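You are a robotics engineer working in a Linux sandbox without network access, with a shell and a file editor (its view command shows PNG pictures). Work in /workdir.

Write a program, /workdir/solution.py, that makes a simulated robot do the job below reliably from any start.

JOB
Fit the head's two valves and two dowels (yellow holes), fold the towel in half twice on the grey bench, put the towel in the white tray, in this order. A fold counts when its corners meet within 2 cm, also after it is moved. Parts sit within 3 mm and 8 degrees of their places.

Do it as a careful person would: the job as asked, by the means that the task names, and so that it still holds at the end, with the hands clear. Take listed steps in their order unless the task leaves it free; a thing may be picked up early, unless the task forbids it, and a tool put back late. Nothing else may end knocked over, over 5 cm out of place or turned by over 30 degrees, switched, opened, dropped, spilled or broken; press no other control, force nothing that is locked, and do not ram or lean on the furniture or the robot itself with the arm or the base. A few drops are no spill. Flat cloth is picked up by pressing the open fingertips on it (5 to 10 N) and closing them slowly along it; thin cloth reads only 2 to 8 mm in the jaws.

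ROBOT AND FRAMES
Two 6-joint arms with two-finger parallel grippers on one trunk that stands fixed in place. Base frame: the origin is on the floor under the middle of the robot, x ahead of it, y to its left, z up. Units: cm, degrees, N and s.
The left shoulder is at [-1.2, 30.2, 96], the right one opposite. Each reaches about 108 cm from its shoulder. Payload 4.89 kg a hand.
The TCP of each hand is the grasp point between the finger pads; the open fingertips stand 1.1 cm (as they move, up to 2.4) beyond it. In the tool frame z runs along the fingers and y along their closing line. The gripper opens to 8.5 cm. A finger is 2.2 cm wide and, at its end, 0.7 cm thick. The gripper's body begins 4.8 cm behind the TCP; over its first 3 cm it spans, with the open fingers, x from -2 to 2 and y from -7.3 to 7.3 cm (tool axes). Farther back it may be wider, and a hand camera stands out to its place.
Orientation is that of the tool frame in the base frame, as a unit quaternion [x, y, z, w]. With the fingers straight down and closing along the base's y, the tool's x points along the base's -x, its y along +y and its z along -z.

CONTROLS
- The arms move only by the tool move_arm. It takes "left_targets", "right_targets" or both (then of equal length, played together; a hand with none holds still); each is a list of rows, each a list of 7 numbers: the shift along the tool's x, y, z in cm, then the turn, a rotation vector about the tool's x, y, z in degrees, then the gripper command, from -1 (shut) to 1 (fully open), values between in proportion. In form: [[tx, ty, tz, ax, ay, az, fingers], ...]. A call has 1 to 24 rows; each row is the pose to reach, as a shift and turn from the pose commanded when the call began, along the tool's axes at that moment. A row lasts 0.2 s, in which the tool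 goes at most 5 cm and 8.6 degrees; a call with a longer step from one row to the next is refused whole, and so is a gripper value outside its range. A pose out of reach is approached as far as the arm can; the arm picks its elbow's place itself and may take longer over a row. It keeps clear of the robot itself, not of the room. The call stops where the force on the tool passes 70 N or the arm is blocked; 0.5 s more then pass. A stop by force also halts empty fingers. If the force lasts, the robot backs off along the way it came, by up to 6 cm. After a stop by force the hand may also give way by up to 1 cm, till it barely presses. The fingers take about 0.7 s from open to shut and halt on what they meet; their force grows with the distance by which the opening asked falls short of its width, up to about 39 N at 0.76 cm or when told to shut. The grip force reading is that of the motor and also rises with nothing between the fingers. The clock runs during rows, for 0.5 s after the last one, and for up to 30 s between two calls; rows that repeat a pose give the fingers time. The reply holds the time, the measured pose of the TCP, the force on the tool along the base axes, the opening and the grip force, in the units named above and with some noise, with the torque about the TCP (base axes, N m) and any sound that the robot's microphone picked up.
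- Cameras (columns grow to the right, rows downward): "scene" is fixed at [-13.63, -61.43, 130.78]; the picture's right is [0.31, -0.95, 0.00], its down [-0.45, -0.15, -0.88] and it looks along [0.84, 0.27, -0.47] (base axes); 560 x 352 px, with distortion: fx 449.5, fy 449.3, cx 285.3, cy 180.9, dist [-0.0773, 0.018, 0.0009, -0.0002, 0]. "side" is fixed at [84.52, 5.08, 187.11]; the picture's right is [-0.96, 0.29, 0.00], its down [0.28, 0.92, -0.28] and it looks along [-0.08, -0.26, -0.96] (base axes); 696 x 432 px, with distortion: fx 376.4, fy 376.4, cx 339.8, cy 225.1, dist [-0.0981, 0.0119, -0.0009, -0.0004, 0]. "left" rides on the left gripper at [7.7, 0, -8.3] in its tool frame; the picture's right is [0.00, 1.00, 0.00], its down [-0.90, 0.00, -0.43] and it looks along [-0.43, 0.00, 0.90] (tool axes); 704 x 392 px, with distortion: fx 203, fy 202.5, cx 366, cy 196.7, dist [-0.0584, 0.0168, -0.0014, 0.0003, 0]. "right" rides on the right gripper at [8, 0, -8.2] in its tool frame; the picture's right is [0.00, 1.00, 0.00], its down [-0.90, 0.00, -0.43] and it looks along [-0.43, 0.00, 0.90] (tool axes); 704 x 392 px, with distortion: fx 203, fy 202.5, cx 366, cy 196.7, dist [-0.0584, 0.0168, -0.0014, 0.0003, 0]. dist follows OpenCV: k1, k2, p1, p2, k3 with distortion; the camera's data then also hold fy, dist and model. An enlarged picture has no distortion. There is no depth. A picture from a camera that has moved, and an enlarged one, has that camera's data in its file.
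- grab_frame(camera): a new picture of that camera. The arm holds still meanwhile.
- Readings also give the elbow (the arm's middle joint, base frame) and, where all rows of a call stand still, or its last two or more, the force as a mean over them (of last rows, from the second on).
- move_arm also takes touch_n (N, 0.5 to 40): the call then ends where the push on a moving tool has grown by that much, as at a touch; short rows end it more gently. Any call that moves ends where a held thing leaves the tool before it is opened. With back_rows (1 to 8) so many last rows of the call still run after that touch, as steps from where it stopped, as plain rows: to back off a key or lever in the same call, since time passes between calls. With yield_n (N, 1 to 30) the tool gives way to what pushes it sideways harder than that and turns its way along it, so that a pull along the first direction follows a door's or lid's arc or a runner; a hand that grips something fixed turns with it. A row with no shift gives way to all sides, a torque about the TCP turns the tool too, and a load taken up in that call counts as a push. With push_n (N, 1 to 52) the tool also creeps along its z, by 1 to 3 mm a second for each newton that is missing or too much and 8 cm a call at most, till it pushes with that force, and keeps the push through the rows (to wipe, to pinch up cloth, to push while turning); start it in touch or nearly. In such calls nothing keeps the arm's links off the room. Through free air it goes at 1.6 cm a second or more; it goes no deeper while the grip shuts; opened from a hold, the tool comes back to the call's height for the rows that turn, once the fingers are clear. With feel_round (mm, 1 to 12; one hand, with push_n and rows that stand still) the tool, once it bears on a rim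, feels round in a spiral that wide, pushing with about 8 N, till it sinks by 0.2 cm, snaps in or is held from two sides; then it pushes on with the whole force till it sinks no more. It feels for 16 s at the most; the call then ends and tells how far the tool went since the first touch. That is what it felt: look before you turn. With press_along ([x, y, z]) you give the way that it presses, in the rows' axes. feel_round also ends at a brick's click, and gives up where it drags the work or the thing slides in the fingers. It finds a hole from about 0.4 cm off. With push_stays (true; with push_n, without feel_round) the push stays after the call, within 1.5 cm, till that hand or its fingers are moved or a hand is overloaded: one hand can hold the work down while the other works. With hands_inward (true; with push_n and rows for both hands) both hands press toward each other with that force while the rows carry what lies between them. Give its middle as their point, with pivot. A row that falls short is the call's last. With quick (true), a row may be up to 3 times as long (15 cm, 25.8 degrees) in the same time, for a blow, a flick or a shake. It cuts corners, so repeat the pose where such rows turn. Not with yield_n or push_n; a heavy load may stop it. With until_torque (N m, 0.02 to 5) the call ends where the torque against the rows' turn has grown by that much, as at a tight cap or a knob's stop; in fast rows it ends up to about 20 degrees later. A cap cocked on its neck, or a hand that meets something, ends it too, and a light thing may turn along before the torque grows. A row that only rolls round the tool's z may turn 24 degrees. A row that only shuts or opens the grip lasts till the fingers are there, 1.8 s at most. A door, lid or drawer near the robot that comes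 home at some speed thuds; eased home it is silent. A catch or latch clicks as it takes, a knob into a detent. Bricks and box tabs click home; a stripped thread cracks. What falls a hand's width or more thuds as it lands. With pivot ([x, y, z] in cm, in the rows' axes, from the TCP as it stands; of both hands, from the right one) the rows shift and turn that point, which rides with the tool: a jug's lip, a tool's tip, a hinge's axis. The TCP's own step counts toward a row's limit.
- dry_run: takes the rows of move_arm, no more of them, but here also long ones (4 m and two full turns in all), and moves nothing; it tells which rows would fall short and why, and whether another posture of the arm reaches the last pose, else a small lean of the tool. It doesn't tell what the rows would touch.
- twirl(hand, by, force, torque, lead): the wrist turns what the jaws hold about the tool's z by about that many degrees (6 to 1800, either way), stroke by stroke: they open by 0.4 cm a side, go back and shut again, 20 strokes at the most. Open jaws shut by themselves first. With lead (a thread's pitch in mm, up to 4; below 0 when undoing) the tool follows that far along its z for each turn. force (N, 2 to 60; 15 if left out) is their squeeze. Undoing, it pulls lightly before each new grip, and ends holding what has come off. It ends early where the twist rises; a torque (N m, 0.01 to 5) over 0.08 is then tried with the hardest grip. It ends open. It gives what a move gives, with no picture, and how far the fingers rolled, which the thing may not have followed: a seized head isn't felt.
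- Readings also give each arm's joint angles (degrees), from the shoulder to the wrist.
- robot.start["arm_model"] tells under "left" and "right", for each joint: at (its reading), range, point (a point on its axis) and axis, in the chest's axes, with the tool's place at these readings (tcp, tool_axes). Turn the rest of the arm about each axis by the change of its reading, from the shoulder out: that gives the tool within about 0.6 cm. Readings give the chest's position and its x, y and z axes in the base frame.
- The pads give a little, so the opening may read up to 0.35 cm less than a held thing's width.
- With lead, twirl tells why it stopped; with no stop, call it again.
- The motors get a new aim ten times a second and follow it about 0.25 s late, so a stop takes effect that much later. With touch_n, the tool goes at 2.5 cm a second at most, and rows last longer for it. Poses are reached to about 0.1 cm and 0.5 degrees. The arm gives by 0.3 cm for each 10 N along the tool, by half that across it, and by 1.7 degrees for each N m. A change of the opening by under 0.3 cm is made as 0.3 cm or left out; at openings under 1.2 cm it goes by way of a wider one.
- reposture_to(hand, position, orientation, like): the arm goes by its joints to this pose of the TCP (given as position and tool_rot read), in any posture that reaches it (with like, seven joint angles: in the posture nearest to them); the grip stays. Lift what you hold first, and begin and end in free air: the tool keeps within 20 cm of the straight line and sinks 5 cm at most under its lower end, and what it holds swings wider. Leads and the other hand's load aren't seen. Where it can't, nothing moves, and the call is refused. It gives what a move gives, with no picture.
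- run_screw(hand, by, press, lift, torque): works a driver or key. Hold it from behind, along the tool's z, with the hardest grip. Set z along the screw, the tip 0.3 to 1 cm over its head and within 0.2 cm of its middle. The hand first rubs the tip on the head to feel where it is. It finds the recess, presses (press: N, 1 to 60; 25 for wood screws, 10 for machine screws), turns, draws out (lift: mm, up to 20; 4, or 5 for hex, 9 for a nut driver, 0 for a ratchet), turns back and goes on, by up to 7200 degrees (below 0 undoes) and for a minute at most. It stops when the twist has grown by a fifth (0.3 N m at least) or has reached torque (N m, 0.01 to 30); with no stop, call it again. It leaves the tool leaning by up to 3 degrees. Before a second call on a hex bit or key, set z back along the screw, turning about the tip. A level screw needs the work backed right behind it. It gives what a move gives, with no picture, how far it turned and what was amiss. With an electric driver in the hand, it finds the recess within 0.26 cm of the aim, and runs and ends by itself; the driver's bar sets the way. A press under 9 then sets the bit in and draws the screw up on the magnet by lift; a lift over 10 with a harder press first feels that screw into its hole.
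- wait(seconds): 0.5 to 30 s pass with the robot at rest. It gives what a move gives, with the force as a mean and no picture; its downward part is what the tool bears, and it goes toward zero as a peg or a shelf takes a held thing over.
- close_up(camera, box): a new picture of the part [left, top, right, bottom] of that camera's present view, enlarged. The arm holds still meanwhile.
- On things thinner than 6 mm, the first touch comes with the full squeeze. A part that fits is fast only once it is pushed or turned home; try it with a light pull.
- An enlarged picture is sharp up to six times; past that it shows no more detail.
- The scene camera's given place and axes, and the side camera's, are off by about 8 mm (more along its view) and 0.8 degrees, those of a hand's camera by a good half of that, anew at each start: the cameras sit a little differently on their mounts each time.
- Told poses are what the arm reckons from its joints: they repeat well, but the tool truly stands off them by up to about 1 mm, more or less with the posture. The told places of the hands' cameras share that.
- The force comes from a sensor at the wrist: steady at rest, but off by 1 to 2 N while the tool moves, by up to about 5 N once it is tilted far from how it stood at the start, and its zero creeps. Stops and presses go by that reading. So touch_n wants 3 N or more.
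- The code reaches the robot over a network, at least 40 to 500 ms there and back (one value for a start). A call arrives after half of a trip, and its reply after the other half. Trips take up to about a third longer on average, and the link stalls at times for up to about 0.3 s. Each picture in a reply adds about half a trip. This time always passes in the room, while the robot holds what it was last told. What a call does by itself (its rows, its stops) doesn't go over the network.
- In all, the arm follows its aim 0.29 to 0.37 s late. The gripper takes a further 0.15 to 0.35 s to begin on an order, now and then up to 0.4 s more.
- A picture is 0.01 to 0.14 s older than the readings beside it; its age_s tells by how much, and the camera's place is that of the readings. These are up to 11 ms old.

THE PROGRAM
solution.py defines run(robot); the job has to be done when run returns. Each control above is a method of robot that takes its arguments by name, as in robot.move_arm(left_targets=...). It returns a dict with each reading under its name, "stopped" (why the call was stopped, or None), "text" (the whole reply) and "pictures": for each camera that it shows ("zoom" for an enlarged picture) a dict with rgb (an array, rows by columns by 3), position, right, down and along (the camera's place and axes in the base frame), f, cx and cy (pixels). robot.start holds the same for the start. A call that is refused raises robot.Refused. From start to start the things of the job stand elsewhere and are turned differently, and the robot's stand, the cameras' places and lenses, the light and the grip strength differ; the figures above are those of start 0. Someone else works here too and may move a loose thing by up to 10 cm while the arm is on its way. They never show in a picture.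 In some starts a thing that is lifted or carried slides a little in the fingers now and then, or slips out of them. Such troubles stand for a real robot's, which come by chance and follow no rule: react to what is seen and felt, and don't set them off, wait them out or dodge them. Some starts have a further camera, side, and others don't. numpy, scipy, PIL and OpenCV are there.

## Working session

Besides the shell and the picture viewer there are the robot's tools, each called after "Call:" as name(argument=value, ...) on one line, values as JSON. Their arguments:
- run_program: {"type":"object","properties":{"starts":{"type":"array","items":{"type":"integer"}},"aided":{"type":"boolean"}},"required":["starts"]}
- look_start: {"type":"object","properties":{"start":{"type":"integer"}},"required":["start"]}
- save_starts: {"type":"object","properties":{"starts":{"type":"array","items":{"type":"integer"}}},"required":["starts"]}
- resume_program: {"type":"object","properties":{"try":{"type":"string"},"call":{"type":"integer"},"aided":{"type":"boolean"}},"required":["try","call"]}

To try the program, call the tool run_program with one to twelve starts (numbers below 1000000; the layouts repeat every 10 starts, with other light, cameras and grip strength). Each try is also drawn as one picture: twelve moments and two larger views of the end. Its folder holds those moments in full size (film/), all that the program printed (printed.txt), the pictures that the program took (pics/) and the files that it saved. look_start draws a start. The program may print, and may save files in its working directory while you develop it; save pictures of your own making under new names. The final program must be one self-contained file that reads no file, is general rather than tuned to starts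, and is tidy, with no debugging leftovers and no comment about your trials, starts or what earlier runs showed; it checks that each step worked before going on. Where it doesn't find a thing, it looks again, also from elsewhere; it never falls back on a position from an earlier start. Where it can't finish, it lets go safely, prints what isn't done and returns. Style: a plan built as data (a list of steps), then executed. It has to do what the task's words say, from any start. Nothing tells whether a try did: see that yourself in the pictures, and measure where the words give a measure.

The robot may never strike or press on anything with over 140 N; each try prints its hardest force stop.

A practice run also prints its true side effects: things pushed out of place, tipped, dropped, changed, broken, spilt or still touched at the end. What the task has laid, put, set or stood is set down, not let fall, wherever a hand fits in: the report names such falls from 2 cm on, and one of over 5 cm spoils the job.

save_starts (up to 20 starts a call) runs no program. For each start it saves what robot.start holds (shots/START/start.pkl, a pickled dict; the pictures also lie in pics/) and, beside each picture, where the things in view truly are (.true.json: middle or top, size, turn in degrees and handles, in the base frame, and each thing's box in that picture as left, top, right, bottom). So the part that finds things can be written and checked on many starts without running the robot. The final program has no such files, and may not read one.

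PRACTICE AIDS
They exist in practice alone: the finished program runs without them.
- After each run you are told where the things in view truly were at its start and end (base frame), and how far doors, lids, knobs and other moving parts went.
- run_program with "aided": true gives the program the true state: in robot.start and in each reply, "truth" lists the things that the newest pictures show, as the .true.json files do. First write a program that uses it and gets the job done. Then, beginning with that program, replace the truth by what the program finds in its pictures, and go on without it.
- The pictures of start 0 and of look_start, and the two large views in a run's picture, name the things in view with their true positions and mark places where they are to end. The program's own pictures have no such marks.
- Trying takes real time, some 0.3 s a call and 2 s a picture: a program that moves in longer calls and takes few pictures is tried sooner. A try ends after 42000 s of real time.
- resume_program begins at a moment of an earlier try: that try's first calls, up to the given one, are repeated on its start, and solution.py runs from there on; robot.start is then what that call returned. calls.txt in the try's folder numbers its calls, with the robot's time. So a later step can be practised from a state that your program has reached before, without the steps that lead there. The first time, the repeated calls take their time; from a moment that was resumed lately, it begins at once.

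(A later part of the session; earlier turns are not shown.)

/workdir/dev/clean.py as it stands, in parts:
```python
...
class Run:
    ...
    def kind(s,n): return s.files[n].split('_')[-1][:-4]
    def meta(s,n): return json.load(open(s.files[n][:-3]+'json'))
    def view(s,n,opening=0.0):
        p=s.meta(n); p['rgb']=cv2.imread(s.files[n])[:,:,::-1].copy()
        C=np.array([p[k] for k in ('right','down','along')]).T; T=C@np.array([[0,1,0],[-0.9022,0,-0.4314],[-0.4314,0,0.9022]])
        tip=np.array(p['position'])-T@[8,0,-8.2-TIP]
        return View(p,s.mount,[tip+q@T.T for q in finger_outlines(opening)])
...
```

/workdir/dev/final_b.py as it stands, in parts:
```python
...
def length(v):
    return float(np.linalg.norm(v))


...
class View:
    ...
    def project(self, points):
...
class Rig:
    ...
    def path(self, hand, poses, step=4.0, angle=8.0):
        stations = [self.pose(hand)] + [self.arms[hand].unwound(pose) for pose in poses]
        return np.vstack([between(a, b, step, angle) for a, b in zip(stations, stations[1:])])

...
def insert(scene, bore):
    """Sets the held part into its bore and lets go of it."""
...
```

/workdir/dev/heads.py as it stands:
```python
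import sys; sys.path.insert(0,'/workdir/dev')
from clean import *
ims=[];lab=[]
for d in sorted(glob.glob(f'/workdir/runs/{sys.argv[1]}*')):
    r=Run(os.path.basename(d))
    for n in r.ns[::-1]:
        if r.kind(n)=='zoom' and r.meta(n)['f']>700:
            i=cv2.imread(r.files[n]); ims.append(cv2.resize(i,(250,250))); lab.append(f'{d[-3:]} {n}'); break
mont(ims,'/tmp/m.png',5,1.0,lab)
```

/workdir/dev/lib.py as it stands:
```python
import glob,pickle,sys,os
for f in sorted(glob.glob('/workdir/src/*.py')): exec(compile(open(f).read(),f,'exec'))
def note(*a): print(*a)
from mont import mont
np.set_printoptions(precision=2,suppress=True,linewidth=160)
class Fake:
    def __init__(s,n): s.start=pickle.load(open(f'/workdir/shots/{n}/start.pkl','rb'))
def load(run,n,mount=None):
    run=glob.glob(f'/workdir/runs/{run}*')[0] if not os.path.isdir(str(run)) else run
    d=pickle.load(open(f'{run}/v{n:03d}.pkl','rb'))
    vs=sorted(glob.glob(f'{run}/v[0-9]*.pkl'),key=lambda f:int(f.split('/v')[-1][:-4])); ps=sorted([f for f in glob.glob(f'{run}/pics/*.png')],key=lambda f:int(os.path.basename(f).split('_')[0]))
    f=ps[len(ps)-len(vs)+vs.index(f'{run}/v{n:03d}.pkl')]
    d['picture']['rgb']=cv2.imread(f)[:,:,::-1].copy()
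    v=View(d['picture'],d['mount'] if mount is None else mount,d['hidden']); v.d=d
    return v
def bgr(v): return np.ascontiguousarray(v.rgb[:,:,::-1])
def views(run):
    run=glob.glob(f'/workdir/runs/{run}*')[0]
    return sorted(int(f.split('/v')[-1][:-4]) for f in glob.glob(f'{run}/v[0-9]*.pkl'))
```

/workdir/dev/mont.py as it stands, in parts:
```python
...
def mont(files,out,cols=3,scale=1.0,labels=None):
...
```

```bash
cd /workdir; python3 dev/heads.py 107; cp /tmp/m.png /tmp/m1.png; python3 - <<'E'
import sys; sys.path.insert(0,'/workdir/dev')
from clean import *
r=Run('107_start230')
P=np.array([75.6,-34.4,80.3]); ims=[];lab=[]
for n in r.ns:
    if r.kind(n)=='zoom' and 130<n<260:
        v=r.view(n); p=v.project(P); k=4.5*v.focal[0]/length(P-v.place); i=cv2.imread(r.files[n])
        if k<p[0]<i.shape[1]-k and k<p[1]<i.shape[0]-k and k>60:
            ims.append(cv2.resize(i[int(p[1]-k):int(p[1]+k),int(p[0]-k):int(p[0]+k)],(250,250))); lab.append(str(n))
print(len(ims))
s=max(1,len(ims)//5)
mont(ims[::s][:5],'/tmp/m2.png',5,1.0,lab[::s][:5])
a,b=cv2.imread('/tmp/m1.png'),cv2.imread('/tmp/m2.png'); cv2.imwrite('/tmp/m.png',np.vstack([a,cv2.resize(b,(a.shape[1],250))]))
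E
```

```text
1
```

View /tmp/m.png

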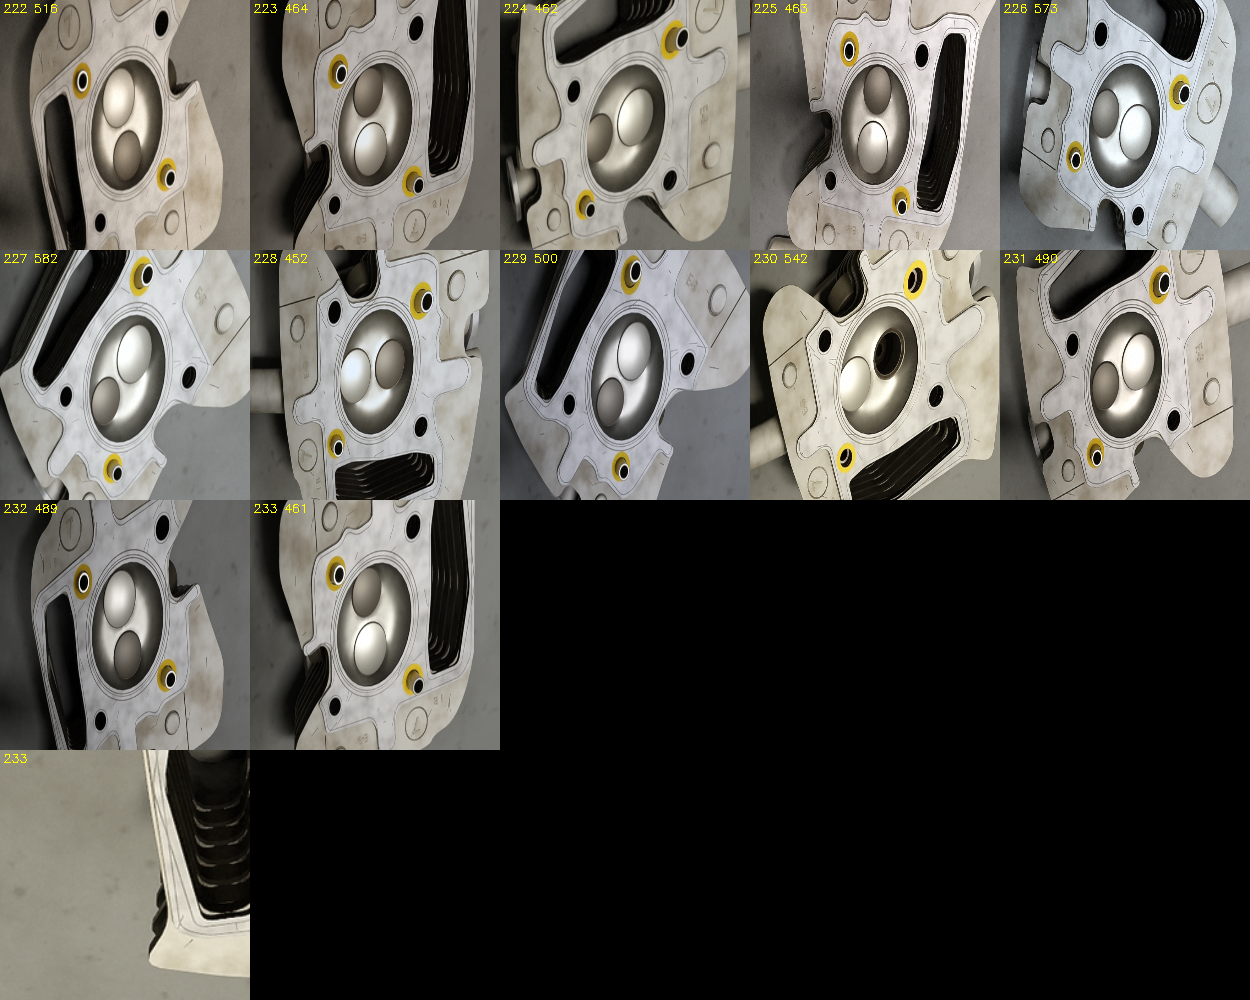

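```bash
cd /workdir && sed -n '142,163p;291,410p;476,486p' src/60_fitting.py | grep -v "note(" ; grep -n "def exposure" -A16 src/40_rig.py | cut -d- -f2-
```

```text
def check_held(scene):
    """Makes sure that the part is still in the fingers, and sees whether it has slid in them."""
    rig, part = scene.rig, scene.held()
    if rig.opening(RIGHT) < 2 * part.kind.radius - 0.25:
        raise Setback(f"the {part.kind.name} is not in the fingers")
    pose = rig.pose(RIGHT)
    axes, view = axes_of(pose), rig.zoom(RIGHT, part.at(1.0), 2.2)

    def slid(values):
        change = turn(10 * values[3] * axes[:, 1])
        return Part(part.kind, pose[:3] + change @ (part.top - pose[:3]) + axes @ values[:3], change @ part.axis)

    values = np.zeros(4)
    for blur in (0.08, 0.03):
        edges = Edges([view], part.top, blur, (0.0, 1.0, 0.4))
        values, score = climb(lambda v: edges.score(slid(v)) - 0.1 * length(v), values, np.full(4, 2 * blur))
    _, unmoved = climb(lambda v: edges.score(slid([*v, 0.0])) - 3.0 * length(v) ** 2, np.zeros(3), np.full(3, 0.04))
    if score > unmoved + 0.12:
        scene.note_held(slid(values * [1, 0, 1, 1]))

def upright_over(scene, bore, spin=0.0):
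    """The pose at which the held part stands with its tip at the mouth of a bore."""
    held = scene.held()
    goal = Part(held.kind, scene.head.mouth(bore) + held.kind.length * UP, -UP)
    return scene.rig.arms[RIGHT].unwound(bringing(scene.rig.pose(RIGHT), held, goal, spin))


def lookout_for(scene, bore, rise):
    """A pose with the held part upright near its bore and the yellow holes in view."""
    rig = scene.rig
    outward = unit(at_height(scene.head.mouth(bore) - scene.head.middle, 0.0))
    rings = np.vstack([circle(hole, RING_RADIUS + 0.3, 12) for hole in scene.head.holes])
    wished, choices = 1.0 if scene.held().kind in VALVES else -0.5, []
    for spin in range(-180, 180, 10):
        pose = upright_over(scene, bore, spin)
        if min(rig.clearance(RIGHT, pose + [0, 0, -2, 0, 0, turned], 1.5, ["head", "pipe", *scene.fitted])
               for turned in (-6, 6)) < 1.5:
            continue
        camera_side = unit(at_height(axes_of(pose)[:, 0], 0.0))
        for aside in (0.0, -4.5, 4.5):
            lookout = shifted(pose, rise + 1.5 * UP - 4.5 * camera_side + aside * cross(UP, camera_side))
            cost = abs(camera_side @ outward - wished) + 0.003 * abs(pose[5]) - 0.03 * lookout[0]
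            choices.append((cost - 3.0 * rig.share_seen(RIGHT, lookout, rings), lookout))
    return rig.first_free(RIGHT, choices, 1.5, 1.0)


def approach(scene, bore, rise):
    """Brings the held part upright near its bore, anew if the head is no longer where it was."""
    rig = scene.rig
    for _ in range(3):
        lookout = lookout_for(scene, bore, rise)
        rig.travel(RIGHT, lookout)
        scene.follow_head()
        check_held(scene)
        if length(rig.pose(RIGHT)[:3] - lookout[:3]) < 1.0:
            return
    raise Setback("the head's yellow holes do not show past the hand")


def find_bore(rig, pose, depth, push):
    """Feels for a bore's mouth with the held part's tip, round the pose at which it should be there."""
    down = [float(v) for v in -rig.tool(RIGHT)[1][2]]
    for attempt, width in enumerate((3, 3, 3, 4, 6)):
        aim = shifted(pose, 0.1 * bool(attempt) * heading(120 * attempt))
        rig.move(RIGHT, shifted(aim, 0.3 * UP), step=0.3)
        rig.move(RIGHT, shifted(aim, -1.5 * depth * UP), step=0.12, touch_n=4)
        for manner in ({"yield_n": 2}, {"feel_round": width}, {"yield_n": 2}):
            if rig.pose(RIGHT)[2] > pose[2] - depth:
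                rig.stand(RIGHT, 8, press_along=down, push_n=push, **manner)
        if rig.pose(RIGHT)[2] < pose[2] - depth:
            return True
        rig.shift(RIGHT, (pose[2] + 0.3 - rig.pose(RIGHT)[2]) * UP, step=0.3)
    return False


def insert(scene, bore):
    """Sets the held part into its bore and lets go of it."""
    rig, kind = scene.rig, scene.held().kind
    rise = (DECK + 2.0 - scene.head.mouth(bore)[2]) * UP
    approach(scene, bore, rise)
    pose = upright_over(scene, bore)
    if rig.move(RIGHT, shifted(pose, rise), step=1.5) or rig.move(RIGHT, shifted(pose, 0.6 * UP), step=0.5, touch_n=4):
        raise Setback(f"the {kind.name} did not get to its bore")
    if not find_bore(rig, pose, *((0.9, 7) if kind in VALVES else (0.3, 16))):
        rig.move(RIGHT, shifted(pose, rise), step=0.5)
        raise Setback(f"the {kind.name} did not find its bore")
    if rig.pose(RIGHT)[2] < pose[2] - 1.4:
        rig.shift(RIGHT, (pose[2] - 1.25 - rig.pose(RIGHT)[2]) * UP, step=0.2)
    let_go(scene, -5.0 * axes_of(pose)[:, 2] - 0.2 * UP)
    rig.shift(RIGHT, 3.0 * UP)
    scene.fitted[bore] = kind
    scene.note_head(scene.head)


def draw_head_aside(scene, wish):
    """Draws the head a little in about the wished way, with the shut fingertips in its chamber."""
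    rig, head = scene.rig, scene.head
    rim = np.vstack([footprint(box) for box in head.boxes().values()])

    def merit(way):
        moved = rim + HEAD_SHIFT * way
        gaps = [moved[:, 0] - BENCH_LOW[0], *(rig.obstacles[name].distance(moved) for name in ("tray", "block"))]
        return min(np.min(gaps), 0.0) + 2 * way @ unit(wish)

    way = max((heading(angle) for angle in range(0, 360, 15)), key=merit)
    rig.travel(RIGHT, make_pose(head.middle + 4.0 * UP, yaw=wrap(2 * bearing(way)) / 2), opening=0.0)
    if not rig.shift(RIGHT, -4.7 * UP, step=0.4, touch_n=5):
        rig.shift(RIGHT, (HEAD_SHIFT + 1.4) * way, step=0.4, touch_n=25)
    rig.move(RIGHT, *(shifted(rig.pose(RIGHT), rise * UP - 0.7 * way) for rise in (0.0, 6.0)), step=0.7)


def take(scene, kinds):
    """Gets a part of one of these kinds into the fingers, held so that it can be fitted."""
    if scene.held():
        guesses = [lay_aside(scene)]
    else:
        if scene.misses in (2, 4):
            scene.follow_head()
            from_block = heading(bearing(scene.head.middle - scene.rig.obstacles["block"].middle))
            draw_head_aside(scene, from_block + 0.75 * heading(90))
        scene.survey()
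        scene.misses += 1
        guesses = scene.doubted_last(scene.guesses(kinds))
    for _ in range(3):
        for_fitting = pick(scene, *single_out(scene, guesses, kinds), kinds)
        scene.misses, scene.doubted = 0, []
        if for_fitting:
            return
        guesses = [lay_aside(scene)]
    raise Setback("the part cannot be held as it has to be")


def set_valve(scene):
    take(scene, [kind for kind in VALVES if kind not in scene.fitted.values()])
    insert(scene, "big guide" if scene.held().kind == BIG_VALVE else "small guide")

def back_off(scene):
    """Gets the right hand clear of the work after a setback."""
    rig, held = scene.rig, scene.held()
    rig.stand(RIGHT, 3)
    if held and rig.opening(RIGHT) < 2 * held.kind.radius - 0.25:
        scene.note_held(None)
    for _ in range(4):
        if rig.clearance(RIGHT, rig.pose(RIGHT), rig.opening(RIGHT), ["side wall", "door"]) < 1.5:
            rig.shift(RIGHT, 2.5 * UP, step=0.5)


20:def exposure(poses):
    """How long a way takes, weighted by how far a load would fall and how near to the bench's front edge."""
    path = np.vstack([between(a, b, 4.0, 8.0) for a, b in zip(poses, poses[1:])])
    height, inside = path[:, 2] - BENCH, path[:, 0] - BENCH_LOW[0]
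    return np.sum(0.02 * height + 1 / (1 + np.exp((inside - 3 - 0.6 * height) / 3)))


def low_ways(start, goal):
    """Ways that keep low till they are well over the bench."""
    for ahead, aside, lift, rise in itertools.product((0, 6, 12, 20), (-4, 0, 4, 10, 20), (0, 3.5), (0, 6, 12)):
        inland = shifted(start, (ahead, aside, lift))
        top = max(inland[2] + rise, goal[2])
        for shares, short in itertools.product(((0, 0), (0, 1), (0.12, 0.12), (0.5, 0.7), (1, 1)), (0.0, 0.3)):
            low, high = start[3:] + np.outer(shares, (goal - start)[3:])
            yield [shifted(start, lift * UP), np.r_[inland[:3], low], np.r_[inland[:2], top, high],
                   np.r_[goal[:2] + short * (inland - goal)[:2], top, goal[3:]], goal]
```

```bash
cd /workdir && sed -n '48,100p' runs/107_start230/calls.txt | awk '{printf "%s:%s:%s ", $1,int($2),substr($4,1,2)}'; python3 - <<'E'
import sys; sys.path.insert(0,'/workdir/dev')
from clean import *
r=Run('107_start230'); ims=[];lab=[]
print()
for n in r.ns:
    if 48<n<92:
        m=r.meta(n); i=cv2.imread(r.files[n]); s=250/max(i.shape[:2]); i=cv2.resize(i,None,fx=s,fy=s); ims.append(cv2.copyMakeBorder(i,0,250-i.shape[0],0,250-i.shape[1],0)); lab.append(f"{n} {np.round(m['position']).astype(int).tolist()}")
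mont(ims[:15],'/tmp/m.png',5,1.0,lab[:15])
E
```

```text
48:86:mo 49:86:cl 50:88:mo 51:88:cl 52:88:cl 53:91:mo 54:91:cl 55:91:cl 56:93:mo 57:96:mo 58:97:mo 59:99:mo 60:101:mo 61:106:mo 62:108:mo 63:110:mo 64:111:mo 65:113:mo 66:115:mo 67:120:mo 68:123:mo 69:124:mo 70:125:mo 71:127:mo 72:129:mo 73:135:mo 74:137:mo 75:138:mo 76:139:mo 77:141:mo 78:143:mo 79:148:mo 80:150:mo 81:152:mo 82:153:mo 83:155:mo 84:158:mo 85:163:mo 86:166:mo 87:167:mo 88:170:mo 89:172:mo 90:175:mo 91:181:mo 92:181:cl 93:185:mo 94:186:mo 95:189:mo 96:191:mo 97:191:cl 98:194:mo 99:194:cl 100:194:cl 
```

View /tmp/m.png

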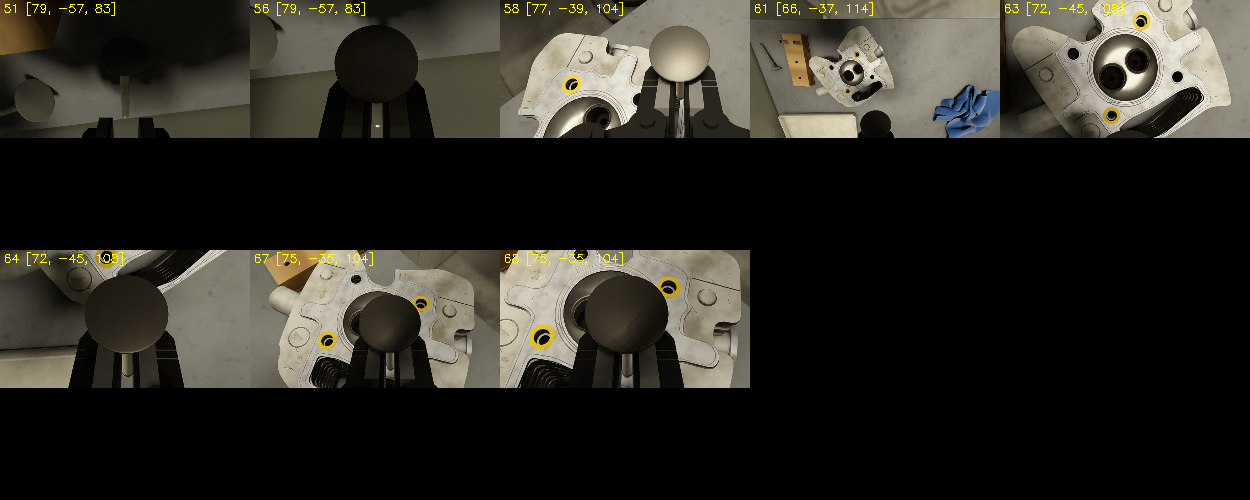

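```bash
cd /workdir && cmp solution.py dev/final_b.py && cmp solution.py runs/107_start233/solution.py && echo same; python3 - <<'E'
import sys; sys.path.insert(0,'/workdir/dev')
from clean import *
C={222:[[102.6,-44.3,74.1],[102.7,-44.8,73.5],[103.2,-44.9,74.1],[102.9,-44.6,74.1]],
223:[[101.4,-43.8,74.3],[102.2,-44.2,73.5],[101.7,-44.4,73.7],[102.5,-44.1,74.0]],
224:[[104.7,-46.1,73.8],[103.9,-46.0,73.7],[104.3,-46.1,73.5],[103.7,-45.8,74.0]],
225:[[102.4,-37.6,73.9],[102.7,-37.6,73.7],[102.7,-37.5,73.5],[101.7,-37.2,74.0]],
226:[[100.7,-43.4,73.8],[100.9,-43.6,73.7],[100.7,-43.7,73.5],[100.1,-43.7,74.0]],
227:[[102.9,-45.1,73.9],[102.2,-44.9,73.5],[103.8,-45.2,73.5],[103.4,-45.0,73.7]],
228:[[104.1,-42.2,74.0],[103.9,-42.6,73.5],[105.0,-42.8,73.6],[104.1,-42.6,73.9]],
229:[[103.0,-38.1,74.0],[103.0,-38.4,73.5],[103.3,-38.5,73.7],[103.3,-38.5,73.9]],
231:[[101.7,-41.5,74.3],[102.1,-42.0,73.5],[101.9,-42.2,73.7],[102.4,-42.0,73.9]],
232:[[102.2,-44.2,74.1],[102.4,-44.6,73.5],[102.9,-44.7,74.0],[102.5,-44.4,74.0]],
233:[[101.0,-43.7,74.0],[101.9,-44.5,73.5],[101.9,-44.4,73.8],[101.7,-44.0,74.0]]}
for k,c in C.items():
    c=np.array(c); print(k,round(np.linalg.norm(c[:,None]-c,axis=2).max(),2),end='; ')
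ims=[];lab=[]
for name,lo,hi in (('106_start214',46,72),('107_start232',88,125)):
    r=Run(name); ns=[n for n in r.ns if lo<n<hi and r.kind(n)=='zoom' and r.meta(n)['f']>450][-8:]
    for n in ns+[None]*(8-len(ns)):
        ims.append(cv2.resize(cv2.imread(r.files[n]),(250,140)) if n else np.zeros((140,250,3),np.uint8)); lab.append(f"{name[-3:]} {n} z{round(r.meta(n)['position'][2])}" if n else '')
mont([(255*(i/255)**0.7).astype(np.uint8) for i in ims],'/tmp/m.png',4,1.0,lab)
E
grep -n "not in the fingers" src/*.py | cut -c1-100
```

```text
same
222 0.85; 223 1.2; 224 1.06; 225 1.16; 226 0.86; 227 1.63; 228 1.15; 229 0.58; 231 1.02; 232 0.87; 233 1.3; src/60_fitting.py:146:        raise Setback(f"the {part.kind.name} is not in the fingers")
```

View /tmp/m.png

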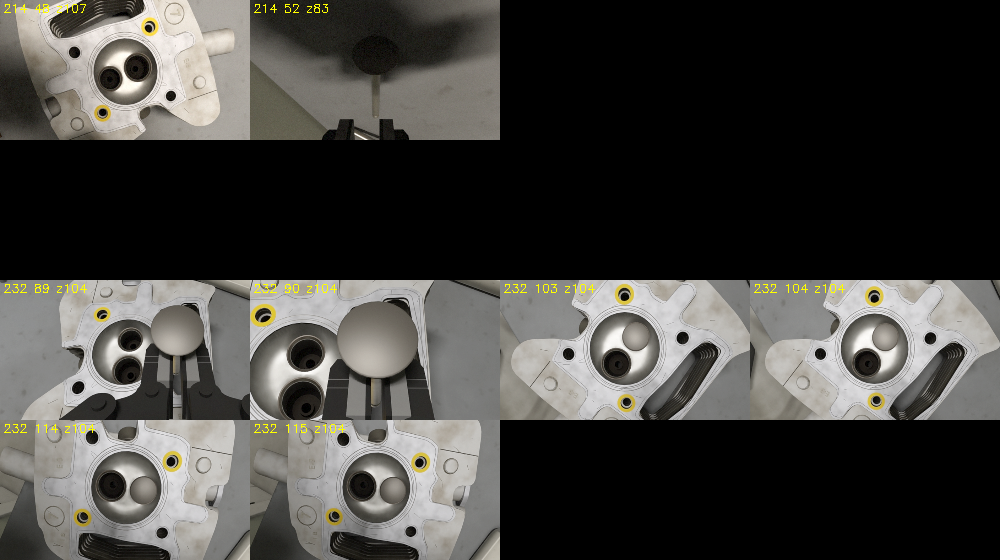

